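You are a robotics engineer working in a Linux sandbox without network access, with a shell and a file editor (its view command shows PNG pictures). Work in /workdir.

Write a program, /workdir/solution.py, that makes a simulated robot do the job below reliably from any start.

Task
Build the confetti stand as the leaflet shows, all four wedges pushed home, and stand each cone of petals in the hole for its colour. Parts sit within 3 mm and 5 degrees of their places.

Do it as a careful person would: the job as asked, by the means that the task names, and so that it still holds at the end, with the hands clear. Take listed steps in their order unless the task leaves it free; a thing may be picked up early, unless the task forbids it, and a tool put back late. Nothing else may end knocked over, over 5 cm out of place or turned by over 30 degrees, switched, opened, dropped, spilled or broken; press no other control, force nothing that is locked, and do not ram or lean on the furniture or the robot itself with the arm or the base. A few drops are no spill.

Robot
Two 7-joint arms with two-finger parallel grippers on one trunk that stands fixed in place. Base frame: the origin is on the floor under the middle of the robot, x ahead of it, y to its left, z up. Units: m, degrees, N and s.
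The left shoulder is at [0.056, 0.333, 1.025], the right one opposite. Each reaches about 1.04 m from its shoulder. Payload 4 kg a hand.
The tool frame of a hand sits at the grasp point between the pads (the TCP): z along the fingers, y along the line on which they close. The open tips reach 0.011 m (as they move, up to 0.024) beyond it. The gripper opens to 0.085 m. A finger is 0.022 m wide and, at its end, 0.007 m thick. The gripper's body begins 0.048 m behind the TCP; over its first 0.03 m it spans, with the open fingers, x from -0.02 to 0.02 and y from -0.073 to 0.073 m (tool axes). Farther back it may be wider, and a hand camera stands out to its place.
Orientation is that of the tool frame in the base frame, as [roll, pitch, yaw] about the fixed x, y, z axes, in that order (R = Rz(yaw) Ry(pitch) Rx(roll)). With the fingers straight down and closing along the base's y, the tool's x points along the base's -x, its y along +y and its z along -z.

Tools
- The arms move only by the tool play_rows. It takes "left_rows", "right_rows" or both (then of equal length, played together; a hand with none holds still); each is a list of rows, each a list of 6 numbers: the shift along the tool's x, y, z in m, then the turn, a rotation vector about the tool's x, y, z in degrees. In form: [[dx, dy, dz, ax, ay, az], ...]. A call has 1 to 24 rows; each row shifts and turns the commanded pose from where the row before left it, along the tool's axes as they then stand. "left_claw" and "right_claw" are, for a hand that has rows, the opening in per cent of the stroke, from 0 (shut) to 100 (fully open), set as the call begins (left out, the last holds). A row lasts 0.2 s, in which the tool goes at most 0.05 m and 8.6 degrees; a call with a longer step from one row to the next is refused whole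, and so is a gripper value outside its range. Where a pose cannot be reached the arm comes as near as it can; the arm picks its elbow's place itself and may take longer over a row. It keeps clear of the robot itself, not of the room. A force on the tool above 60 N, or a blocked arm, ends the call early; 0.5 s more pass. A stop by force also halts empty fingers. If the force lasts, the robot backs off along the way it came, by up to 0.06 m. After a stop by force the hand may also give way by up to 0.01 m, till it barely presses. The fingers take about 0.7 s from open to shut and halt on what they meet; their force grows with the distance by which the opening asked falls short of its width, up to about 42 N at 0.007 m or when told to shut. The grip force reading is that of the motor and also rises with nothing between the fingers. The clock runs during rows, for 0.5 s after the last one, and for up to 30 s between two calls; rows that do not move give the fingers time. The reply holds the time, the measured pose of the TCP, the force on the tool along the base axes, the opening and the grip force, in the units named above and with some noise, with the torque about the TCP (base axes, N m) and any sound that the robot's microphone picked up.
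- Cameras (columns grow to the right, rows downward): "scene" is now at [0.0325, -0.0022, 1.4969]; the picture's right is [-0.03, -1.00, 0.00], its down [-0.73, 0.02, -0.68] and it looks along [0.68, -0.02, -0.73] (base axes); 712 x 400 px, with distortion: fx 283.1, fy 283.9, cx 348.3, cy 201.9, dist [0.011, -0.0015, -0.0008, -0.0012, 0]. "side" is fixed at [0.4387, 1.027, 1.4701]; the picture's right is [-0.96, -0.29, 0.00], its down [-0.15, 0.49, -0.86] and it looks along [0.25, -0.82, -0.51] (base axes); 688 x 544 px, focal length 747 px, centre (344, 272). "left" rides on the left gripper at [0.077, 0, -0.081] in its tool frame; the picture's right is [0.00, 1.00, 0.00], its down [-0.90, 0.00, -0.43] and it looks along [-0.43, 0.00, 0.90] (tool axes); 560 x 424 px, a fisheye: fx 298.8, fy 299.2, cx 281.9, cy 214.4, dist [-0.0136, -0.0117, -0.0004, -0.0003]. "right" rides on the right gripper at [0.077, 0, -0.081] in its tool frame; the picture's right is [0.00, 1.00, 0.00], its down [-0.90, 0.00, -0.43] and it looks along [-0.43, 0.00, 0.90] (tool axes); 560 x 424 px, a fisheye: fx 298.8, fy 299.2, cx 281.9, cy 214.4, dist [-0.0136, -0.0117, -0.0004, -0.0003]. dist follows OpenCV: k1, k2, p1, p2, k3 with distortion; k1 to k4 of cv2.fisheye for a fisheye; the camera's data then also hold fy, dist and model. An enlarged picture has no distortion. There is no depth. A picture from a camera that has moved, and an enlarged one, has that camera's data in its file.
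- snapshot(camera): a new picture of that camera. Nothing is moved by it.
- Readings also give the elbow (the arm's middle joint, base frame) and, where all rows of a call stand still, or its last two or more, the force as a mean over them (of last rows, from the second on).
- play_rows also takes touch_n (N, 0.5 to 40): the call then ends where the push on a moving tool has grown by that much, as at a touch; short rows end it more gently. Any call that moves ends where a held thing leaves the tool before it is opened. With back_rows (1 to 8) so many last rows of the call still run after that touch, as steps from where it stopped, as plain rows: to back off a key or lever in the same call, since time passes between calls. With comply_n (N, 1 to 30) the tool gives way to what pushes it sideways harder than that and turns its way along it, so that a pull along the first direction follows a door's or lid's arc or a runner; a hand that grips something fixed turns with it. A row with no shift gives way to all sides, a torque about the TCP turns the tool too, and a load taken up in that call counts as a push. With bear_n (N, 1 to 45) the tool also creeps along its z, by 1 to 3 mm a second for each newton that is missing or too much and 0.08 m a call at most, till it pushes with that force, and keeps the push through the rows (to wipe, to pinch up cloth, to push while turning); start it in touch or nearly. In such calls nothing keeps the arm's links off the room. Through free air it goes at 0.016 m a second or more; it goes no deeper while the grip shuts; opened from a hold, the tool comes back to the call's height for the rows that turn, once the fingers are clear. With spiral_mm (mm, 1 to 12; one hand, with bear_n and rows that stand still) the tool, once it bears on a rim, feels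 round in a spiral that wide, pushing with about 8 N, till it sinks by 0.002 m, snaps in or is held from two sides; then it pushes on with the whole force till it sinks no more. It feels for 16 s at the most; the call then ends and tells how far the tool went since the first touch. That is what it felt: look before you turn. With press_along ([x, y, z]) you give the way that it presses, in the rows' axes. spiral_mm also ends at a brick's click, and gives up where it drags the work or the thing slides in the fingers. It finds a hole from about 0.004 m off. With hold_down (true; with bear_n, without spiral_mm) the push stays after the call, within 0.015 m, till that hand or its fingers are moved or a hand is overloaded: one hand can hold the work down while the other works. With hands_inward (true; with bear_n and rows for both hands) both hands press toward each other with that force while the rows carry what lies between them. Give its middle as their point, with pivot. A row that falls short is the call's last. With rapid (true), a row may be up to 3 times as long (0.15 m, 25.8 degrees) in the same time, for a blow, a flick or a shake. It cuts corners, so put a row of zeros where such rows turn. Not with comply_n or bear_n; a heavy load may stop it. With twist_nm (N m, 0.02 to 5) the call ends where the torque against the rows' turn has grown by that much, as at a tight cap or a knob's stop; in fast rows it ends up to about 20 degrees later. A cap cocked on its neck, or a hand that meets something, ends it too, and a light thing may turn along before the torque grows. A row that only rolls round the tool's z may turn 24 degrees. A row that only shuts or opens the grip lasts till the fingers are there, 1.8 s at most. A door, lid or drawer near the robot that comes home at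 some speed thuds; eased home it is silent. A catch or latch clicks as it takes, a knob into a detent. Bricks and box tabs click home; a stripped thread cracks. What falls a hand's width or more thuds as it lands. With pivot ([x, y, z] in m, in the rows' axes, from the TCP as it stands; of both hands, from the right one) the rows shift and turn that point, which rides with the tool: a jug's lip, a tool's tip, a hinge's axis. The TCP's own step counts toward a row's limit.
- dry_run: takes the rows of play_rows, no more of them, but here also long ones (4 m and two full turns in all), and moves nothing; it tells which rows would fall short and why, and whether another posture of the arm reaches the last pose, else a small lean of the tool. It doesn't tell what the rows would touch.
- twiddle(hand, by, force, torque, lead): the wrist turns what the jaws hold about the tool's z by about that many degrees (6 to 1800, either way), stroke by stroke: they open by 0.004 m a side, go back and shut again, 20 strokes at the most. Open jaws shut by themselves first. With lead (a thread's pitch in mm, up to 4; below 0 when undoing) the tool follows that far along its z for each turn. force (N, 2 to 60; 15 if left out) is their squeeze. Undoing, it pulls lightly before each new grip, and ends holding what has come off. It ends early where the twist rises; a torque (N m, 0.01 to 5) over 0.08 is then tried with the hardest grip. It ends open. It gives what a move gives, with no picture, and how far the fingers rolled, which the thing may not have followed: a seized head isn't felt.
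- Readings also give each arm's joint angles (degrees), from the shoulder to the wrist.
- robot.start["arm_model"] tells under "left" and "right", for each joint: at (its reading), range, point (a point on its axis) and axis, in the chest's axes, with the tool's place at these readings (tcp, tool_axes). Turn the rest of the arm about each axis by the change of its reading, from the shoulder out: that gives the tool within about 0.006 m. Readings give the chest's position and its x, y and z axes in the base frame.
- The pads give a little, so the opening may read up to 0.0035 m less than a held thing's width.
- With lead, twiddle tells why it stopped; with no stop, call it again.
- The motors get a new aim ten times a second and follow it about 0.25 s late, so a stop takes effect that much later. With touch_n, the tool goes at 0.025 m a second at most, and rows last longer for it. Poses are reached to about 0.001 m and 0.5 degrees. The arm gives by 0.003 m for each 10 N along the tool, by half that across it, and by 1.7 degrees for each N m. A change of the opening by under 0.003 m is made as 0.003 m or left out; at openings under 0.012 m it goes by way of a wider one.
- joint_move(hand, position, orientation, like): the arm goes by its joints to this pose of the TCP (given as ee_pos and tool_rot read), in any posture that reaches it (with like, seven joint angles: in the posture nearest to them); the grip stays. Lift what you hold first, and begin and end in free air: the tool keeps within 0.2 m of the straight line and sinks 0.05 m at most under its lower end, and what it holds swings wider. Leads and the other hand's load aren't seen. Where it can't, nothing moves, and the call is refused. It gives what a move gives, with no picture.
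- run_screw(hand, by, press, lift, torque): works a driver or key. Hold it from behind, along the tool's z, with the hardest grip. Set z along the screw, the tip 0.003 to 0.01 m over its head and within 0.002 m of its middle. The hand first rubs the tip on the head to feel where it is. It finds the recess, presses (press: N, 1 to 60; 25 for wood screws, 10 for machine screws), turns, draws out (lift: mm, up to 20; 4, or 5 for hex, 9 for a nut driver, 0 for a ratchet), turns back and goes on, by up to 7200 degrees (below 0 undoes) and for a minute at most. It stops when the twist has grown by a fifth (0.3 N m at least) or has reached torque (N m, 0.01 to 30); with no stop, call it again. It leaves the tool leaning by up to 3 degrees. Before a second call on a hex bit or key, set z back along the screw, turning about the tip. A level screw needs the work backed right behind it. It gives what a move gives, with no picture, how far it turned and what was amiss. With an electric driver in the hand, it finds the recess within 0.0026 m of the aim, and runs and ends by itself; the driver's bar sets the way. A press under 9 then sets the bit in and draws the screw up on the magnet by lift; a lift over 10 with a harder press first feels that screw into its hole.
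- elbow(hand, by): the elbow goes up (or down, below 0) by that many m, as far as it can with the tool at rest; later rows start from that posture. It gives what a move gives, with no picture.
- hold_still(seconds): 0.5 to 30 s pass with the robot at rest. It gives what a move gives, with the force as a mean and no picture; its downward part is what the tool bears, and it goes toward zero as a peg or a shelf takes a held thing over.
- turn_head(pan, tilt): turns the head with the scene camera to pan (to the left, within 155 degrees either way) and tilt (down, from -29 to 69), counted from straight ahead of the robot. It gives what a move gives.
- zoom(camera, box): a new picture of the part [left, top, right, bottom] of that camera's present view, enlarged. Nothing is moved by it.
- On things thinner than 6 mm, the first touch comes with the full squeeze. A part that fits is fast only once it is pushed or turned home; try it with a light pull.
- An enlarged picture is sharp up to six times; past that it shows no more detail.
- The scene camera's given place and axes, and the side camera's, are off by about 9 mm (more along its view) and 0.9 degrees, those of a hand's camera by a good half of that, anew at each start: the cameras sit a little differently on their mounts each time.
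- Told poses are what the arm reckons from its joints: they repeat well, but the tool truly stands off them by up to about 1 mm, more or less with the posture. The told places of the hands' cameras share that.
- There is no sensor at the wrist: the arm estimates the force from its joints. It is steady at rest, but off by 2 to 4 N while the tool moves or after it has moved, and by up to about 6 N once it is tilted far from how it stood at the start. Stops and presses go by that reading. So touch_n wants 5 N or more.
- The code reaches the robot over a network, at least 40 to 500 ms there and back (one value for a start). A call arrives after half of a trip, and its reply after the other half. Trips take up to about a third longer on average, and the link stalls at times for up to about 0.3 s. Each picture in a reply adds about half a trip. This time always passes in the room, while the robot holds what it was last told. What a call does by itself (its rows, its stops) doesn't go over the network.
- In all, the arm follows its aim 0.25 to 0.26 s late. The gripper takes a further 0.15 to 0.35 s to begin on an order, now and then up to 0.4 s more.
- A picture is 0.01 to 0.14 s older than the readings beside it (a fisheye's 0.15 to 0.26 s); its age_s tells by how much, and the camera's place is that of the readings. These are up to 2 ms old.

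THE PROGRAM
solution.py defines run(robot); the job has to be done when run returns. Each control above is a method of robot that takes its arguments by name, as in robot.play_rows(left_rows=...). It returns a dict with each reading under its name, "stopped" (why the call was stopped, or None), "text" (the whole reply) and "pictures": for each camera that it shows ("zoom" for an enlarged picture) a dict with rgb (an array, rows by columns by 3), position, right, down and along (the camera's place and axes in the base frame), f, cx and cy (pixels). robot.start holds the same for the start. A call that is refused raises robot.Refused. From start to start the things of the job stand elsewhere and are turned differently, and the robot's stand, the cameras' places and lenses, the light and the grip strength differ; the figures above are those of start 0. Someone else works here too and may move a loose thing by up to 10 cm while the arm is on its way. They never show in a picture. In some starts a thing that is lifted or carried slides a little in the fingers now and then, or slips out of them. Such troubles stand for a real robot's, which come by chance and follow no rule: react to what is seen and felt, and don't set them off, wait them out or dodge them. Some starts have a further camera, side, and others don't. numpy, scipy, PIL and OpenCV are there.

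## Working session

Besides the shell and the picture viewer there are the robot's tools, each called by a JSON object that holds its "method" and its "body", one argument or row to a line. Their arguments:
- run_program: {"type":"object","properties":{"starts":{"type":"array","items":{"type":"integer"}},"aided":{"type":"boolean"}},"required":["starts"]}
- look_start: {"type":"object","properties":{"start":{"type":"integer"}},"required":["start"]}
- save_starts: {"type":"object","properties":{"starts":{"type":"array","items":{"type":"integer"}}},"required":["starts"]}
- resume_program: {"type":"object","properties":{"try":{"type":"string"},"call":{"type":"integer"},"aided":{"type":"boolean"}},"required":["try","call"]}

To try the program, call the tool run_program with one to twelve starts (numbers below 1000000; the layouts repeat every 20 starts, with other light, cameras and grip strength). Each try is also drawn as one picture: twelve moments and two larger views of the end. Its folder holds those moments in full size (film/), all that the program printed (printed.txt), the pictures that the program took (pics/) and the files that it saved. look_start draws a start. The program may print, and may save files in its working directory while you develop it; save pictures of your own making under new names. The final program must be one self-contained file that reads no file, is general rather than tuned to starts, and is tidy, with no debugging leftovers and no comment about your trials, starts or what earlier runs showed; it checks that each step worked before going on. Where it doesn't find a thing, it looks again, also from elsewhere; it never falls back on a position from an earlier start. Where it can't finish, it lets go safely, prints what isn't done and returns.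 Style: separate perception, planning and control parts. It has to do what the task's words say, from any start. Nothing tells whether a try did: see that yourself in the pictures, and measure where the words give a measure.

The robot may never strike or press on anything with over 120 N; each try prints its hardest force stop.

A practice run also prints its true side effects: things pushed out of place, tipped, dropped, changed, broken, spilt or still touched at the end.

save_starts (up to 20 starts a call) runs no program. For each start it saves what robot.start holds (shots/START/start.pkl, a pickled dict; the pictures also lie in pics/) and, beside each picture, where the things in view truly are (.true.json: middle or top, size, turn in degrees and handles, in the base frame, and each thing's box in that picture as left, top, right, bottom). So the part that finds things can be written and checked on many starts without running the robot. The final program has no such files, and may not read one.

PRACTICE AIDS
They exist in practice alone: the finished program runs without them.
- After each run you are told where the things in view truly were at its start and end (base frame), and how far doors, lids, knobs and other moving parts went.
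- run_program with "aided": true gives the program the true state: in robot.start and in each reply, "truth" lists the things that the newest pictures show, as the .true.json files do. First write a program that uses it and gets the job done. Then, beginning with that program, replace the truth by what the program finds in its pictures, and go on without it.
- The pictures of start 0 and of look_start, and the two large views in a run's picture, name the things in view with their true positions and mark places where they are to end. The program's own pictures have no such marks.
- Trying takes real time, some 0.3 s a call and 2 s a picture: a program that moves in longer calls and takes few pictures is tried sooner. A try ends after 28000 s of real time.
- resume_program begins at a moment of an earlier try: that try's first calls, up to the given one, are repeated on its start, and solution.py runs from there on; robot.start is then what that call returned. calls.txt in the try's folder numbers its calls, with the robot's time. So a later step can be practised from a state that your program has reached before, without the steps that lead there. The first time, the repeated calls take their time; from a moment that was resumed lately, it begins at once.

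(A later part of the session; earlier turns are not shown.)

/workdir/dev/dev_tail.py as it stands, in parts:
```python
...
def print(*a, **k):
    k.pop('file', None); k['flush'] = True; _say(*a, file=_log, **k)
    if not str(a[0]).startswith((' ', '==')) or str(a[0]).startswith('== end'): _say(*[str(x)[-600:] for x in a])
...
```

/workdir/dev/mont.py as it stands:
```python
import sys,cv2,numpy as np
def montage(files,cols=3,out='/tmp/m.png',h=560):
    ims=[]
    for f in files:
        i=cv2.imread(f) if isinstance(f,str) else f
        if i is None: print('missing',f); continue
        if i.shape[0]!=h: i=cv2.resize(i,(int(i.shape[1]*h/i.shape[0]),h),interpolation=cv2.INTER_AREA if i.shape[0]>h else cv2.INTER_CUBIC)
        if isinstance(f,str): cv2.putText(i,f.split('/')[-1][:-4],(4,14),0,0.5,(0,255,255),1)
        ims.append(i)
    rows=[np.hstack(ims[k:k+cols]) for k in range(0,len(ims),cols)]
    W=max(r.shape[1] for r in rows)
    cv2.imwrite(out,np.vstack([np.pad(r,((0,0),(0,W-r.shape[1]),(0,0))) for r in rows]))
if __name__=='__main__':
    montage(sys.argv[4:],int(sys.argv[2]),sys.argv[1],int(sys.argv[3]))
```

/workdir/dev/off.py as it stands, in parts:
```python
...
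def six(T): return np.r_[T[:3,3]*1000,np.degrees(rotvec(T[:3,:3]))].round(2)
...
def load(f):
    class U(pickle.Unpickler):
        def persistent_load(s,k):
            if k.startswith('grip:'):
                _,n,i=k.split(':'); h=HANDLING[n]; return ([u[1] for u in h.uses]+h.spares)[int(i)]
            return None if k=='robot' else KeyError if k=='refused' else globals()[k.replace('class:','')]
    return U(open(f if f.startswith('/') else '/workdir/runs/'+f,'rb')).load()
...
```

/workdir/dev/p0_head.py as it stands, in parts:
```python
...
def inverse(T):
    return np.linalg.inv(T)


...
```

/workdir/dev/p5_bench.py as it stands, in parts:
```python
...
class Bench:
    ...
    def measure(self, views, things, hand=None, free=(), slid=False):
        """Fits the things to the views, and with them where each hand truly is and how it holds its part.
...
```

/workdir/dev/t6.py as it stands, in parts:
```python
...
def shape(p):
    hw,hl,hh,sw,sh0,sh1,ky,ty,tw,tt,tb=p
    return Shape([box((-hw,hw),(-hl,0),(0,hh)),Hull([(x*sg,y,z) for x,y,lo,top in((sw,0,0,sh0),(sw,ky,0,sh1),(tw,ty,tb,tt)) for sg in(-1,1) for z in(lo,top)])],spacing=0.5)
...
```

```bash
cd /workdir; grep -n "==\|the sign" runs/020_start6/log.txt | cut -c1-140; dev/lg 020_start6 385 450 230
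```

```text
1:== finding the kit at call 0 t=0 real=0
25:== the left side at call 40 t=84 real=194
58:== the right side at call 78 t=142 real=279
83:== the front rail at call 106 t=181 real=336
106:== the upper shelf at call 137 t=228 real=402
141:== the lower shelf at call 182 t=296 real=518
183:== the upper right wedge at call 242 t=378 real=662
214:== the lower right wedge at call 276 t=432 real=729
245:== the upper left wedge at call 310 t=482 real=800
278:== the lower left wedge at call 346 t=545 real=881
309:== the sign at call 380 t=600 real=961
344:the sign: the stand is not where it was
347:the sign: the sign slipped out of the fingers
367:the sign: the part is not to be seen
388:the sign: the part is not to be seen
408:the sign: the part is not to be seen
428:the sign: the hands can't get at the part
445:the sign: the hands can't get at the part
447:Not done: the sign, cone 1 from the right on the upper shelf, cone 2 from the right on the upper shelf, cone 3 from the right on the upp
449:== end t=1012 calls=524 real=1594 left: 11
 #385 t=611 r n=2 p=[681.8 -448.5 837.9] F=[0.8 0. 2.3] gap=24.5/0.0 q=[-7 42 11 92 -31 26 38] 
 #386 t=613 r n=10 {'touch_n': 10} p=[682.1 -447. 804.3] F=[0.6 -0.1 2.4] gap=24.5/0.0 q=[-8 45 8 93 -32 21 40] 
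 #387 t=615 r n=1 {'claw': 0.0} p=[682.2 -446.7 804.7] F=[0.2 0.2 1.8] gap=5.3/30.0 q=[-8 45 8 93 -32 22 40] 
 #388 t=617 r n=6 p=[682.5 -445.8 836.5] F=[1. -0.7 -0.8] gap=4.9/30.1 q=[-7 42 11 92 -30 26 37] 
 #389 t=620 r n=15 p=[663. -307.7 1023.4] F=[1.6 -0.7 2.2] gap=4.9/29.3 q=[-4 29 5 77 -24 59 55] 
 #390 t=624 r n=14 p=[668.7 -87.3 1001.6] F=[1.9 1. 2.8] gap=4.9/29.6 q=[7 47 -8 49 -19 80 81] 
 MEASURE #392 ['s', 'r'] sign:0.95/559[-0.8 -0.1 -5.3 0.8 -0.3 -0.2]
 #393 t=626 r n=1 p=[671.3 -83.9 999.1] F=[2.8 0.4 1.3] gap=4.9/29.1 q=[8 48 -7 46 -18 81 79] 
 #394 t=632 l n=14 {'claw': 74.1} p=[588.9 141.8 1107.9] F=[1. 4.9 -0.5] gap=63.3/0.0 q=[0 8 -29 123 -49 -21 -27] 
 #395 t=635 l n=13 {'claw': 74.1} p=[609.1 10.4 967.3] F=[2.4 3.8 -0.1] gap=63.3/0.1 q=[43 48 -14 116 -53 -80 -70] 
 MEASURE #398 ['s', 'l', 'r'] sign:0.96/951[0.5 -0.3 -0.4 0. -0.1 0.1]
 #399 t=638 l n=3 p=[629.4 9.8 965.9] F=[1. 5.8 -1.5] gap=63.3/0.1 q=[41 49 -13 113 -52 -78 -69] 
 #400 t=641 l n=9 {'touch_n': 10} p=[659. 9.3 966.1] F=[0. 5.5 0.2] gap=63.3/0.0 q=[39 50 -12 109 -50 -74 -67] 
 #401 t=643 l n=1 {'claw': 0.0} p=[659.1 9. 967.] F=[2.7 4.4 -1.1] gap=52.2/32.0 q=[39 50 -12 109 -50 -74 -67] 
 #402 t=644 r n=1 {'claw': 28.2} p=[671.1 -83.5 999.3] F=[2.4 0.7 1.5] gap=24.1/0.0 q=[8 48 -7 46 -18 81 79] 
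 #403 t=646 r n=7 p=[670.6 -83.3 1054.3] F=[1.7 0.2 0.5] gap=24.1/0.0 q=[9 48 -7 36 -18 90 76] 
 #404 t=650 r n=13 p=[540.2 -460.1 1068.9] F=[1. -0.1 2.2] gap=24.1/0.0 q=[-4 16 19 87 -12 65 26] 
 #405 t=652 l n=10 p=[844.4 14.1 1005.4] F=[-0.1 4.2 -1.2] gap=52.2/32.4 q=[28 55 -8 80 -44 -48 -54] 
 #406 t=656 r n=13 p=[782.5 -282.2 1001.6] F=[2.9 1.9 2.] gap=24.1/0.1 q=[-23 62 -9 50 -64 79 68] 
 MEASURE #412 ['s', 's', 'l', 'l', 'r', 'r'] sign:0.78/1558[2.6 -0.4 2.7 -0.4 -4.4 -0.2] base:0.81/75[0.8 -0.6 0.1 0. -0. -0.3] side:0.80/543[1.4 -0. 0.4 -0.1 0.1 -0.1] side:0.76/489[0.4 -0.5 0.4 -0. 0.1 -0.3] shelf:0.67/1119[0.7 
 misplacement sign [4.61 0.37 29.57] [0.2 -0.3 28.6 -0.3 -4.3 0.3]
 #413 t=663 l n=9 p=[846.4 14.3 977.5] F=[0.7 4.2 0.4] gap=52.2/32.0 q=[28 56 -8 78 -48 -45 -51] 
 MEASURE #419 ['s', 's', 'l', 'l', 'r', 'r'] sign:0.77/1494[-0.2 -0. 0.3 -0.1 -0.5 0.] side:0.92/348[-0.2 0. 0.3 0. 0.1 -0.1] side:0.82/446[-0.5 0.1 -0.3 0. 0.2 0.1] shelf:0.74/874 wedge:0.83/201[-0. 0. 0. -0.3 0. 0.1]
 misplacement sign [1.18 0.14 0.44] [-0.1 0.1 0.3 -0. -0.5 0.2]
 #420 t=666 l n=2 p=[847.4 14.5 975.1] F=[1. 5.7 -0.2] gap=52.2/31.8 q=[28 56 -8 78 -48 -44 -51] 
 #421 t=669 l n=13 {'touch_n': 10} p=[846.2 14.3 951.9] F=[0.3 5.3 4.5] gap=52.2/32.2 q=[28 59 -8 78 -45 -46 -54] 
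 #422 t=672 l n=10 p=[847.5 14.6 977.6] F=[0.8 6. -8.8] gap=52.2/31.2 q=[28 56 -8 78 -49 -44 -50] 
 #423 t=674 l n=4 p=[845.9 14.1 983.] F=[2.6 4.9 -8.1] gap=52.2/31.5 q=[28 56 -8 78 -48 -44 -51] 
 MEASURE #429 ['s', 's', 'l', 'l', 'r', 'r'] sign:0.70/1477[-0.6 0.1 1.7 0.1 -1.3 -0.1] side:0.47/381[0.3 -1.4 0.1 -0.6 0. 0.3] side:0.38/485[0.8 -1.8 -0.2 -0.4 -0. 0.3] shelf:0.18/911[2.7 -2.4 -0.5 1.2 0. -0.2] shelf:0.00/27[1.5 
the sign: the stand is not where it was
 #430 t=681 r n=11 p=[540. -460.2 1070.8] F=[0.7 0.5 1.] gap=24.1/0.0 q=[-5 15 18 87 -12 65 26] 
 #431 t=684 l n=16 p=[649.4 297.8 1034.6] F=[2.7 2.8 0.] gap=40.3/0.6 q=[-4 28 -11 135 -5 -60 -83] STOP13: the held thing left the tool; the commanded pose is now the 
the sign: the sign slipped out of the fingers
 #432 t=688 l n=17 p=[538.4 461.1 1064.9] F=[1. 0.9 -0.8] gap=0.0/23.3 q=[-45 20 -38 86 10 64 7] 
 #433 t=691 joint l n=0 p=[539.9 460.1 1070.5] F=[0.4 1.2 -2.6] gap=0.0/23.5 q=[-17 16 1 86 -6 65 20] 
 REFIND carrier True (2s)
 REFIND base False (4s)
 #436 t=699 l n=16 p=[674.5 5.3 1039.6] F=[0.2 4.1 -0.2] gap=0.0/23.1 q=[34 41 0 53 14 67 -37] 
 REFIND base False (10s)
 REFIND rack True (5s)
 REFIND holder True (2s)
 REFIND tray False (4s)
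 #442 t=714 l n=13 p=[581.3 336.9 1073.8] F=[0.6 -1. 0.4] gap=0.0/23.2 q=[-2 13 -1 92 0 52 1] 
 REFIND tray False (7s)
 REFIND leaflet True (5s)
 #447 t=725 r n=14 p=[600.5 -79.3 1088.9] F=[1. -0.4 1.4] gap=24.1/0.0 q=[37 25 10 72 7 64 -31] 
 FALLEN 1 sign 0.39 [742.6 -422.9 739.1 2. 2.2 -88.3] ['scene', 'right'] (1s)
 FALLEN 2 sign 0.61 [810.3 -5.5 773.3 76.4 -2.2 161.2] ['scene', 'right'] (35s)
 SEEK sign False (59s)
 RECOVERED carrier[568.7 21. 740.1 0. 0. 0.3] moved 4 rack[733.2 -263.2 740. 0. -0. 3.4] moved 2 sign?[765.9 -447.5 745.6 -0.6 0.9 -91.] moved 0
 PICK None (0s)
 PICK_TO_PASS None (0s)
the sign: the part is not to be seen
```

View /workdir/runs/020_start6/film.png

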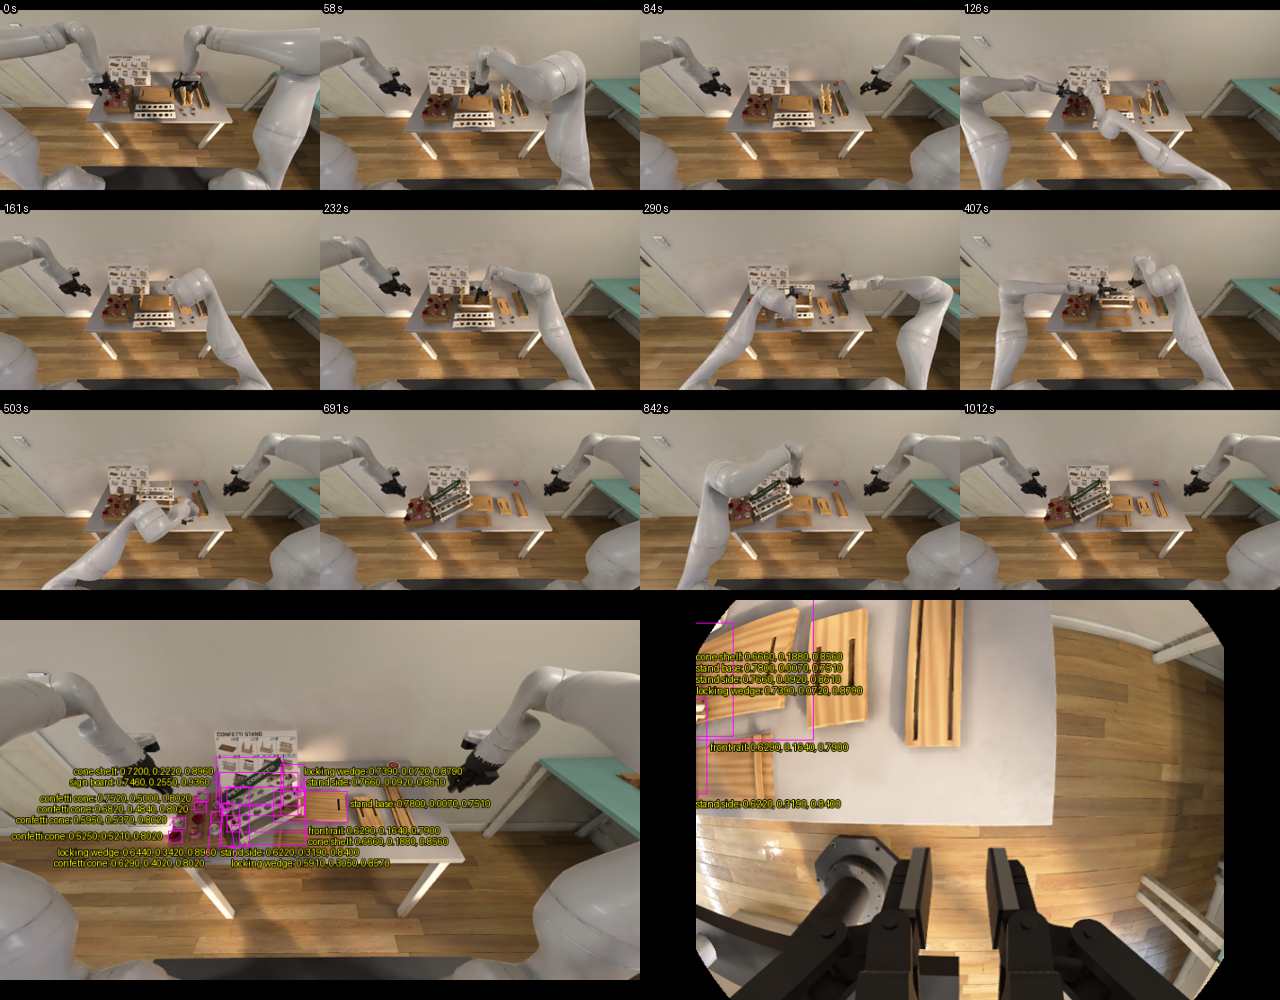

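```bash
cd /workdir; grep -n "#42[0-3] " runs/020_start6/log.txt | cut -c1-400; for s in 2 4 5 7 9; do echo start $s; grep -A60 "== the sign" runs/020_start$s/log.txt | grep -B2 -A2 "touch_n': 10} p=\[8" | cut -c1-200; done; grep -n "^42[0-3]" runs/020_start6/calls.txt | cut -c1-300
```

```text
339:  #420 t=666 play_ l n=2  p=[847.4  14.5 975.1] F=[ 1.   5.7 -0.2] M=[-0.39  0.05 -0.67] gap=52.2/31.8 q=[ 28  56  -8  78 -48 -44 -51]  
340:  #421 t=669 play_ l n=13 {'touch_n': 10} p=[846.2  14.3 951.9] F=[0.3 5.3 4.5] M=[-0.18  0.02 -0.61] gap=52.2/32.2 q=[ 28  59  -8  78 -45 -46 -54]  
341:  #422 t=672 play_ l n=10  p=[847.5  14.6 977.6] F=[ 0.8  6.  -8.8] M=[-0.29 -0.81 -0.86] gap=52.2/31.2 q=[ 28  56  -8  78 -49 -44 -50]  
342:  #423 t=674 play_ l n=4  p=[845.9  14.1 983. ] F=[ 2.6  4.9 -8.1] M=[-0.22 -0.76 -0.7 ] gap=52.2/31.5 q=[ 28  56  -8  78 -48 -44 -51]  
start 2
  misplacement sign [0.63 0.24 0.77] [-0.2 -0.1 -0.4  0.1  0.  -0.1]
  #422 t=680 play_ l n=2  p=[845.9   0.2 975.5] F=[ 2.6 -0.8  0. ] M=[ 0.03  0.15 -0.14] gap=51.9/30.5 q=[ 27  61 -16  75 -47 -56 -48]  
  #423 t=682 play_ l n=12 {'touch_n': 10} p=[846.4  -0.3 951.7] F=[1.  1.1 2.6] M=[ 0.2   0.19 -0.46] gap=51.9/30.6 q=[ 27  63 -15  74 -46 -56 -49]  
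  #424 t=684 play_ l n=1 {'left_claw': 74.1} p=[847.8   0.5 955.2] F=[ 3.2 -0.3  0.9] M=[ 0.17 -0.3  -0.42] gap=62.7/0.1 q=[ 27  63 -15  74 -46 -56 -49]  
  #425 t=686 play_ l n=6  p=[795.5  -1.1 948. ] F=[ 1.6  0.7 -3.1] M=[-0.05 -0.38 -0.38] gap=63.6/0.1 q=[ 29  60 -16  84 -45 -64 -54]  
start 4
  misplacement sign [0.94 0.31 1.33] [ 0.1 -0.1 -0.1 -0.5  0.  -0.3]
  #437 t=668 play_ l n=2  p=[865.6  -6.6 977.3] F=[-3.5 -0.6  0.8] M=[ 0.21 -0.16  0.04] gap=51.9/35.2 q=[ 28  64 -18  67 -51 -56 -41]  
  #438 t=672 play_ l n=13 {'touch_n': 10} p=[865.5  -6.7 951.3] F=[-3.3 -0.5  4.5] M=[-0.01  0.06  0.  ] gap=51.9/34.6 q=[ 28  66 -17  66 -50 -56 -43]  
  #439 t=673 play_ l n=1 {'left_claw': 74.1} p=[867.2  -5.9 954.7] F=[-2.4 -2.3  4.5] M=[ 0.17 -0.24  0.25] gap=62.4/0.0 q=[ 28  66 -17  66 -50 -56 -43]  
  #440 t=674 play_ l n=6  p=[815.9 -10.3 948.6] F=[-4.   1.   1.5] M=[ 0.16 -0.07 -0.22] gap=63.6/0.1 q=[ 30  63 -18  77 -49 -63 -48]  
start 5
  misplacement sign [0.38 0.48 0.6 ] [-0.1  0.5  0.5  0.   0.1  0.1]
  #420 t=719 play_ l n=3  p=[869.6   7.2 975.8] F=[ 0.4 -1.3  1.4] M=[0.02 0.05 0.47] gap=52.4/27.9 q=[ 34  61   4  72 -50 -44 -58]  
  #421 t=723 play_ l n=13 {'touch_n': 10} p=[869.6   6.5 951.8] F=[-0.6 -0.6  7.2] M=[-0.1   0.6   0.17] gap=52.4/27.8 q=[ 34  63   4  72 -48 -45 -60]  
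  #422 t=724 play_ l n=1 {'left_claw': 74.1} p=[870.    6.9 954.6] F=[ 2.5 -1.4  4.4] M=[-0.12  0.07  0.49] gap=61.9/0.1 q=[ 34  63   4  72 -48 -45 -59]  
  #423 t=726 play_ l n=6  p=[819.8   7.5 947.2] F=[ 1.6 -1.1  3.2] M=[0.05 0.2  0.4 ] gap=62.9/0.1 q=[ 37  60   2  83 -46 -52 -65]  
start 7
  misplacement sign [0.56 0.65 0.22] [ 0.3 -0.6 -0.1 -0.   0.1  0.1]
  #405 t=714 play_ l n=2  p=[854.  -11.7 975.9] F=[0.1 1.7 0.3] M=[-0.48 -0.31 -0.48] gap=52.0/24.7 q=[ 28  60 -10  75 -42 -49 -54]  
  #406 t=717 play_ l n=13 {'touch_n': 10} p=[854.6 -11.5 951.7] F=[0.  1.6 3.3] M=[-0.39 -0.32 -0.44] gap=52.0/24.7 q=[ 28  62 -10  75 -41 -51 -56]  
  #407 t=719 play_ l n=1 {'left_claw': 74.1} p=[855.3 -11.  955.2] F=[2.9 0.7 1.5] M=[-0.33 -0.56 -0.36] gap=62.7/0.0 q=[ 28  62 -10  75 -41 -51 -56]  
  #408 t=721 play_ l n=6  p=[804.   -8.8 948. ] F=[ 3.2  1.2 -1.2] M=[-0.46 -0.53 -0.46] gap=63.7/0.1 q=[ 30  59 -11  85 -40 -58 -60]  
start 9
  misplacement sign [0.56 0.79 0.52] [-0.4 -0.6 -0.   0.2 -0.2 -0. ]
  #468 t=783 play_ l n=2  p=[874.    2.7 976.6] F=[ 2.4 -0.1 -2. ] M=[-0.12  0.12  0.39] gap=51.9/21.7 q=[ 30  61  -4  71 -46 -46 -55]  
  #469 t=786 play_ l n=13 {'touch_n': 10} p=[873.6   2.  951.7] F=[5.1 1.2 2.6] M=[0.07 0.43 0.11] gap=51.9/21.8 q=[ 30  63  -4  71 -44 -47 -57]  
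  #470 t=788 play_ l n=1 {'left_claw': 74.1} p=[874.2   2.3 954.4] F=[5.7 0.9 0.8] M=[-0.08  0.2   0.07] gap=62.0/0.0 q=[ 30  63  -4  71 -44 -47 -57]  
  #471 t=790 play_ l n=6  p=[822.8   3.1 947.9] F=[ 3.7 -0.1 -1.7] M=[0.07 0.21 0.34] gap=62.8/0.0 q=[ 32  60  -5  82 -43 -54 -62]  
420:420 666.0 s play_rows
421:421 669.2 s play_rows
422:422 672.1 s play_rows
423:423 673.5 s play_rows
```

```bash
cd /workdir; python3 - <<'EOF'
import cv2, numpy as np
ims=[cv2.imread(f'runs/020_start6/m{n:04d}.jpg') for n in (419,429)]
w=max(i.shape[1] for i in ims)
print([i.shape for i in ims])
rows=[]
for im in ims:
    h=im.shape[1]//2
    rows+= [im[:,:h], im[:,h:2*h]]
w=max(r.shape[1] for r in rows)
cv2.imwrite('/tmp/a.png', np.vstack([np.pad(r,((0,0),(0,w-r.shape[1]),(0,0))) for r in rows]))
EOF
```

```text
[(400, 3030, 3), (400, 3030, 3)]
```

```bash
cd /workdir; for s in 2 4 5 6 7 9; do echo start $s; grep -A70 "== the sign" runs/020_start$s/log.txt | grep "MEASURE" | grep -o "#[0-9]* .*sign:[^ ]*\( *[-0-9. ]*\]\)\?" | sed -E "s/(base|side|shelf|wedge|rail|holder):[^ ]*( *[-0-9. ]*\])?//g; s/ +/ /g" | cut -c1-150; done; cat > dev/t15.py <<'EOF'
from off import *
for s,n in ((6,412),(6,419),(6,429)):
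    b,views,things,a,k=load(f'020_start{s}/m{n:04d}.pkl')
    arm=b.machine.left
    b.measure(views,things,*a,**k)
    print(n,'tool lean',np.degrees(np.arccos(-arm.T[2,2])).round(1),'tool in sign',six(inverse(arm.grip))[:3],np.degrees(np.arccos(-inverse(arm.grip)[2,2])).round(1), six(arm.held.T))
EOF
cd dev; python3 t15.py
```

```text
start 2
#386 ['s', 'r'] sign:0.96/580[-1.4 -0.1 0.2 0.1 0. -0.2]
#393 ['s', 'r'] sign:0.96/560[ 0.9 -0.3 1.3 0. -0.3 -0.1]
#399 ['s', 'l', 'r'] sign:0.97/949
#414 ['s', 's', 'l', 'l', 'r', 'r'] sign:0.97/1480[-0.5 -0.2 0.6 -0.1 0.1 -0.1]
#421 ['s', 's', 'l', 'l', 'r', 'r'] sign:0.97/1416
#429 ['s', 'l', 'r'] sign:0.98/1032[ 0. 0.3 -0.7 -0. -0.3 -0. ]
start 4
#394 ['s', 'r'] sign:0.99/576
#401 ['s', 'r'] sign:0.94/537[ 0.4 -0.1 1.2 -0. -0.4 -0.4]
#407 ['s', 'l', 'r'] sign:0.97/915
#422 ['s', 's', 'l', 'l', 'r', 'r'] sign:0.98/1445[ 0.8 -0.1 1.2 -0.1 -0.2 -0.1]
#429 ['s', 's', 'l', 'l', 'r', 'r'] sign:0.98/1346[ 0.3 0.1 -0.4 -0. 0.1 0. ]
#436 ['s', 's', 'l', 'l', 'r', 'r'] sign:0.98/1343
#444 ['s', 'l', 'r'] sign:0.98/1041[-0.5 0.4 -0.5 -0. -0.4 0. ]
start 5
#385 ['s', 'r'] sign:0.90/584
#392 ['s', 'r'] sign:0.94/552[-0.3 0.6 0.4 0. -0.7 -0.2]
#398 ['s', 'l', 'r'] sign:0.97/950
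#412 ['s', 's', 'l', 'l', 'r', 'r'] sign:0.98/1474[ 1.6 0.2 0.7 -0.5 0.1 -0.1]
#419 ['s', 's', 'l', 'l', 'r', 'r'] sign:0.97/1373[0.2 0.3 0.4 0.1 0.1 0. ]
#427 ['s', 'l', 'r'] sign:0.97/1040[-0.1 0.2 -0.6 -0. -0.3 -0.1]
start 6
#384 ['s', 'r'] sign:0.54/556[-0. 2.2 -0.3 -1.1 0.2 -0.4]
#392 ['s', 'r'] sign:0.95/559[-0.8 -0.1 -5.3 0.8 -0.3 -0.2]
#398 ['s', 'l', 'r'] sign:0.96/951[ 0.5 -0.3 -0.4 0. -0.1 0.1]
#412 ['s', 's', 'l', 'l', 'r', 'r'] sign:0.78/1558[ 2.6 -0.4 2.7 -0.4 -4.4 -0.2]
#419 ['s', 's', 'l', 'l', 'r', 'r'] sign:0.77/1494[-0.2 -0. 0.3 -0.1 -0.5 0. ]
#429 ['s', 's', 'l', 'l', 'r', 'r'] sign:0.70/1477[-0.6 0.1 1.7 0.1 -1.3 -0.1]
start 7
#368 ['s', 'r'] sign:0.95/574
#376 ['s', 'r'] sign:0.97/557[ 0.8 -0.2 0.9 -0.1 -0.7 -0. ]
#382 ['s', 'l', 'r'] sign:0.97/959[ 0.1 -0.2 -0.8 -0.1 0.2 0. ]
#397 ['s', 's', 'l', 'l', 'r', 'r'] sign:0.96/1490[ 0.4 0.2 0.7 0.1 0.1 -0.1]
#404 ['s', 's', 'l', 'l', 'r', 'r'] sign:0.95/1430
#412 ['s', 'l', 'r'] sign:0.94/1038[-0.4 0.1 -0.5 -0.1 -0.2 -0.2]
start 9
#418 ['s', 'r'] sign:0.32/573[ 0.1 -0.6 -0.1 -0.1 0.1 0.4]
#433 ['s', 'r'] sign:0.97/588
#440 ['s', 'r'] sign:0.93/556[-0. 1.5 -0.3 -0.1 -0.9 -0.2]
#446 ['s', 'l', 'r'] sign:0.94/980
#460 ['s', 's', 'l', 'l', 'r', 'r'] sign:0.98/1478[-0.1 -0.5 1. -0.4 0.2 -0.1]
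#467 ['s', 's', 'l', 'l', 'r', 'r'] sign:0.95/1397
#475 ['s', 'l', 'r'] sign:0.91/1049[-0.1 0.3 -0.6 -0. -0.1 -0. ]
412 tool lean 81.8 tool in sign [-8.2   8.72 29.57] 77.5 [856.55   3.72 980.65  -0.38  -4.33  -2.15]
419 tool lean 77.7 tool in sign [-7.93  9.02 29.5 ] 77.2 [856.25   4.15 952.26  -0.04  -0.5   -2.24]
429 tool lean 77.9 tool in sign [-7.33  8.76 29.76] 75.8 [855.19   4.06 959.47  -0.06  -2.05  -2.44]
```

View /tmp/a.png

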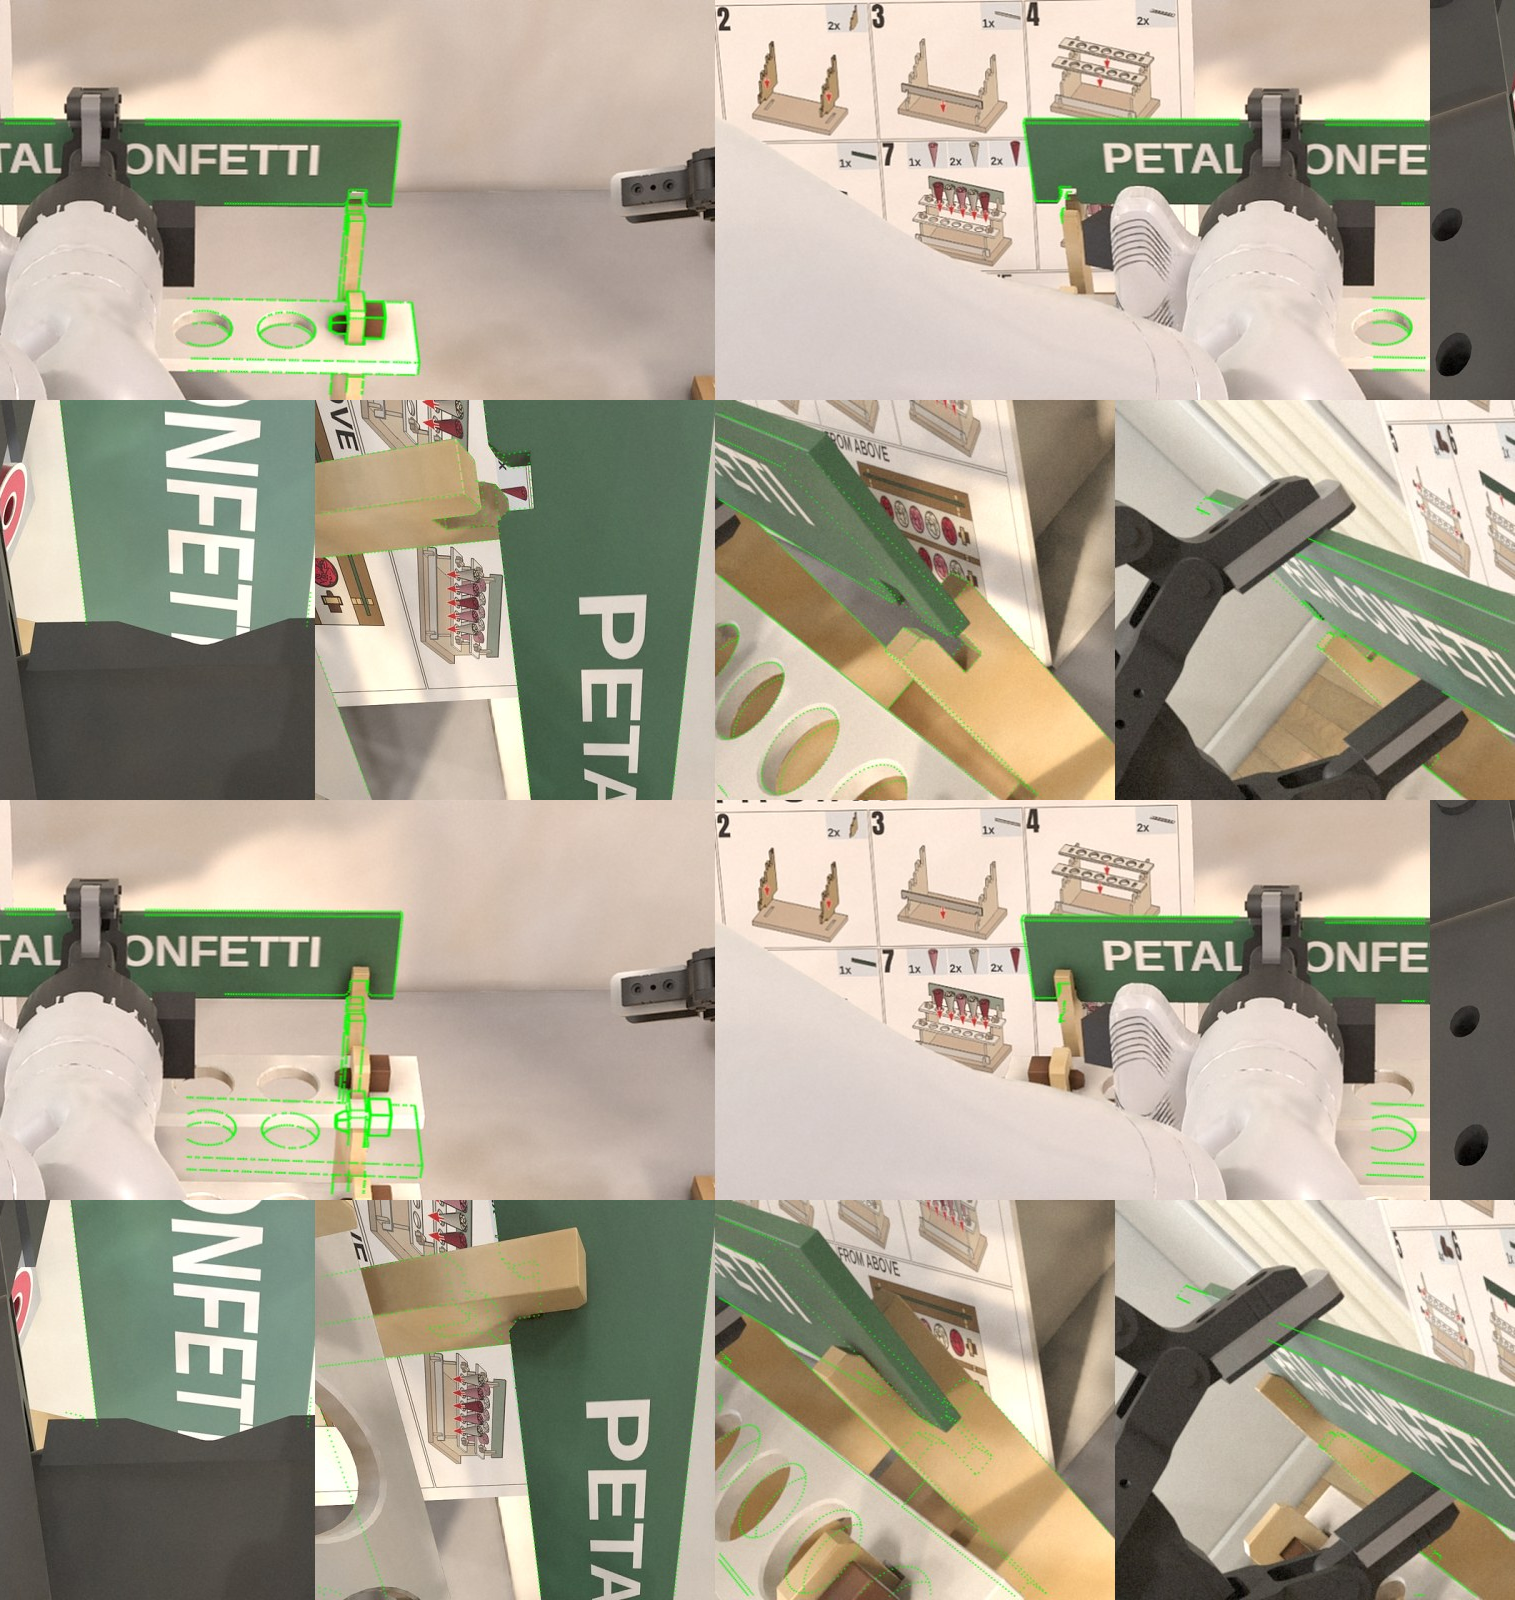

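```bash
cd /workdir/dev; cat > t12.py <<'EOF'
# t12.py RUN/mNNNN.pkl : replay a measure, listing each start of the fit
from off import *
_adj=adjust
def adjust(views,things,fr,sc,reaches):
    s=_adj(views,things,fr,sc,reaches)
    print('   ',reaches,'score',round(sum(c*(h-.4) for h,c in s.values())),*[f'{t.name}:{s[t][0]:.2f}{six(inverse(B[t])@t.T).round(1)}' for t in things[:3]])
    return s
for f in sys.argv[1:]:
    b,views,things,a,k=load(f); B={t:t.T for t in things}
    print(f,[v.camera for v in views],a,k)
    b.measure(views,things,*a,**k)
EOF
python3 t12.py 020_start6/m0412.pkl 020_start6/m0384.pkl 020_start9/m0418.pkl; cd ..; for s in 0 2 4 5 6 7 8 9; do echo start $s; grep MEASURE runs/020_start$s/log.txt | grep -oP "#\d+ \[[^]]*\] \w+:0\.[0-7]\d/\d+" | tr '\n' ';' | sed "s/[' ,]//g"; echo; done
```

```text
020_start6/m0412.pkl ['scene', 'scene', 'left', 'left', 'right', 'right'] () {'slid': True}
020_start6/m0384.pkl ['scene', 'right'] (<off.Arm object at 0x7fdd70546c40>,) {}
020_start9/m0418.pkl ['scene', 'right'] (<off.Arm object at 0x7fdd703017f0>,) {}
start 0
#43[sr]rack:0.75/556;#139[sr]shelf:0.73/730;#145[slr]shelf:0.74/900;#159[ssllrr]shelf:0.74/1609;#166[ssllrr]shelf:0.70/1602;#173[ssllrr]shelf:0.71/1603;#185[sr]carrier:0.71/342;#192[sr]shelf:0.69/730;#198[slr]shelf:0.73/901;#212[ssllrr]shelf:0.75/1455;#219[ssllrr]shelf:0.72/1493;#260[srl]base:0.73/22;#313[slr]wedge:0.79/248;#348[slr]wedge:0.76/251;#364[slr]base:0.79/136;#389[sr]sign:0.54/614;#414[s]sign:0.64/286;#421[s]sign:0.63/286;#428[s]sign:0.65/286;#435[s]sign:0.65/286;
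start 2
#150[sr]shelf:0.65/734;#156[slr]shelf:0.70/906;#170[ssllrr]shelf:0.67/1651;#177[ssllrr]shelf:0.65/1642;#190[sr]carrier:0.76/391;#197[sr]shelf:0.67/761;#203[slr]shelf:0.71/761;#217[ssllrr]shelf:0.68/1447;#224[ssllrr]shelf:0.73/1444;#319[slr]wedge:0.65/262;#352[sl]wedge:0.60/239;#366[slr]wedge:0.77/280;
start 4
#156[sr]shelf:0.67/746;#162[slr]shelf:0.70/909;#176[ssllrr]shelf:0.73/1594;#183[ssllrr]shelf:0.71/1585;#195[sr]carrier:0.75/352;#202[sr]shelf:0.67/747;#208[slr]shelf:0.67/913;#222[ssllrr]shelf:0.75/1586;#229[ssllrr]shelf:0.75/1604;#254[srl]wedge:0.67/248;#274[sr]wedge:0.13/583;#326[sl]wedge:0.74/230;#360[sl]wedge:0.76/242;#374[slr]wedge:0.66/200;#390[slr]base:0.79/149;
start 5
#44[sr]rack:0.76/548;#130[sr]shelf:0.67/732;#136[slr]shelf:0.69/900;#150[ssllrr]shelf:0.68/1602;#157[ssllrr]shelf:0.68/1603;#169[sr]carrier:0.76/293;#176[sr]shelf:0.69/732;#182[slr]shelf:0.70/899;#196[ssllrr]shelf:0.73/1528;#203[ssllrr]shelf:0.72/1559;#283[sl]wedge:0.07/228;
start 6
#52[srl]side:0.71/195;#56[srl]side:0.70/198;#60[srl]side:0.74/199;#67[srl]side:0.78/200;#71[srl]side:0.77/198;#91[srl]side:0.65/486;#95[srl]side:0.68/485;#99[srl]side:0.70/493;#148[sr]shelf:0.66/732;#154[slr]shelf:0.67/901;#168[ssllrr]shelf:0.75/1611;#175[ssllrr]shelf:0.71/1587;#187[sr]carrier:0.67/384;#194[sr]shelf:0.64/732;#200[slr]shelf:0.67/897;#214[ssllrr]shelf:0.77/1527;#221[ssllrr]shelf:0.76/1536;#228[ssllrr]shelf:0.75/1537;#235[ssllrr]shelf:0.72/1539;#326[slr]wedge:0.53/393;#330[slr]wedge:0.53/298;#384[sr]holder:0.69/655;#412[ssllrr]sign:0.78/1558;#419[ssllrr]sign:0.77/1494;#429[ssllrr]sign:0.70/1477;#523[s]sign:0.45/95;
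start 7
#120[srl]base:0.77/698;#131[sr]shelf:0.67/732;#137[slr]shelf:0.69/921;#151[ssllrr]shelf:0.72/1639;#158[ssllrr]shelf:0.71/1621;#170[sr]carrier:0.73/329;#177[sr]shelf:0.67/733;#183[slr]shelf:0.69/920;#197[ssllrr]shelf:0.73/1593;#204[ssllrr]shelf:0.75/1666;#262[srl]wedge:0.77/230;#331[sl]wedge:0.71/209;#344[slr]wedge:0.67/248;
start 8
#121[sr]rail:0.58/589;#145[sr]rail:0.63/722;#169[sr]rail:0.46/586;#193[sr]rail:0.61/721;#217[sr]rail:0.50/608;#241[sr]rail:0.51/588;
start 9
#174[sr]carrier:0.78/136;#181[sr]shelf:0.65/747;#187[slr]shelf:0.75/917;#201[ssllrr]shelf:0.68/1586;#208[ssllrr]shelf:0.70/1604;#215[ssllrr]shelf:0.70/1599;#227[sr]carrier:0.64/356;#234[sr]shelf:0.67/747;#240[slr]shelf:0.75/912;#254[ssllrr]shelf:0.73/1427;#261[ssllrr]shelf:0.68/1526;#268[ssllrr]shelf:0.68/1505;#293[srl]wedge:0.79/384;#418[sr]holder:0.66/674;
```

```bash
cd /workdir/dev; sed -i 's/^for f in sys.argv/import off; off.adjust=adjust\nfor f in sys.argv/' t12.py; python3 t12.py 020_start6/m0412.pkl 020_start6/m0384.pkl 020_start9/m0418.pkl 020_start5/m0283.pkl 020_start4/m0274.pkl; cd ..; python3 - <<'EOF'
import cv2, numpy as np
ims=[cv2.imread(f'runs/{r}.jpg') for r in ('020_start6/m0384','020_start9/m0418','020_start5/m0283','020_start4/m0274')]
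w=max(r.shape[1] for r in ims)
cv2.imwrite('/tmp/a.png', np.vstack([np.pad(r,((0,0),(0,w-r.shape[1]),(0,0))) for r in ims]))
EOF
```

```text
020_start6/m0412.pkl ['scene', 'scene', 'left', 'left', 'right', 'right'] () {'slid': True}
    (2, 1.3, 0.8) score 909 sign:0.53[ 0.2 -0.2  0.2  0.2 -0.5 -0.3] base:0.64[ 0.4 -0.6 -0.   0.  -0.  -0.2] side:0.54[ 1.4 -0.2  0.4 -0.   0.1 -0. ]
    (5, 3, 1.5, 0.8) score 1454 sign:0.78[ 2.6 -0.4  2.7 -0.4 -4.4 -0.2] base:0.81[ 0.8 -0.6  0.1  0.  -0.  -0.3] side:0.80[ 1.4 -0.   0.4 -0.1  0.1 -0.1]
    (2, 1.3, 0.8) score 1347 sign:0.80[ 1.7 -0.4  0.6 -0.3  0.8 -0. ] base:0.67[-0.5 -0.8 -0.  -0.   0.   0. ] side:0.55[-0.1 -0.3  0.4  0.1  0.   0.2]
020_start6/m0384.pkl ['scene', 'right'] (<off.Arm object at 0x7ff1c5c3ec40>,) {}
    (2, 1.3, 0.8) score 253 holder:0.50[-1.8  0.2 -0.1 -0.   0.  -0.4] sign:0.73[-1.6  0.2 -0.4  0.   0.  -0.5]
    (5, 3, 1.5, 0.8) score 271 holder:0.69[-2.1  0.4  0.1 -0.   0.  -0.5] sign:0.54[-0.   2.2 -0.3 -1.1  0.2 -0.4]
020_start9/m0418.pkl ['scene', 'right'] (<off.Arm object at 0x7ff1c59997f0>,) {}
    (2, 1.3, 0.8) score 59 holder:0.54[-1.4  0.2  0.  -0.   0.   0.2] sign:0.34[-0.1 -0.  -0.2 -0.3  0.   0.1]
    (5, 3, 1.5, 0.8) score 128 holder:0.66[-1.9  0.2  0.   0.  -0.  -0.4] sign:0.32[ 0.2 -0.6 -0.1 -0.1  0.   0.4]
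020_start5/m0283.pkl ['scene', 'left'] (<off.Arm object at 0x7ff1c5922580>,) {}
    (2, 1.3, 0.8) score -76 wedge:0.07[ 0.8 -0.6  0.   0.   0.  -6.8]
    (5, 3, 1.5, 0.8) score -80 wedge:0.08[ 0.5 -3.9  0.   0.   0.  -5.6]
020_start4/m0274.pkl ['scene', 'right'] (<off.Arm object at 0x7ff1c5c02750>,) {}
    (2, 1.3, 0.8) score -196 wedge:0.06[-1.2 -0.3  0.   0.   0.  -2.7]
    (5, 3, 1.5, 0.8) score -159 wedge:0.13[-3.  -0.2  0.   0.   0.  -3.9]
```

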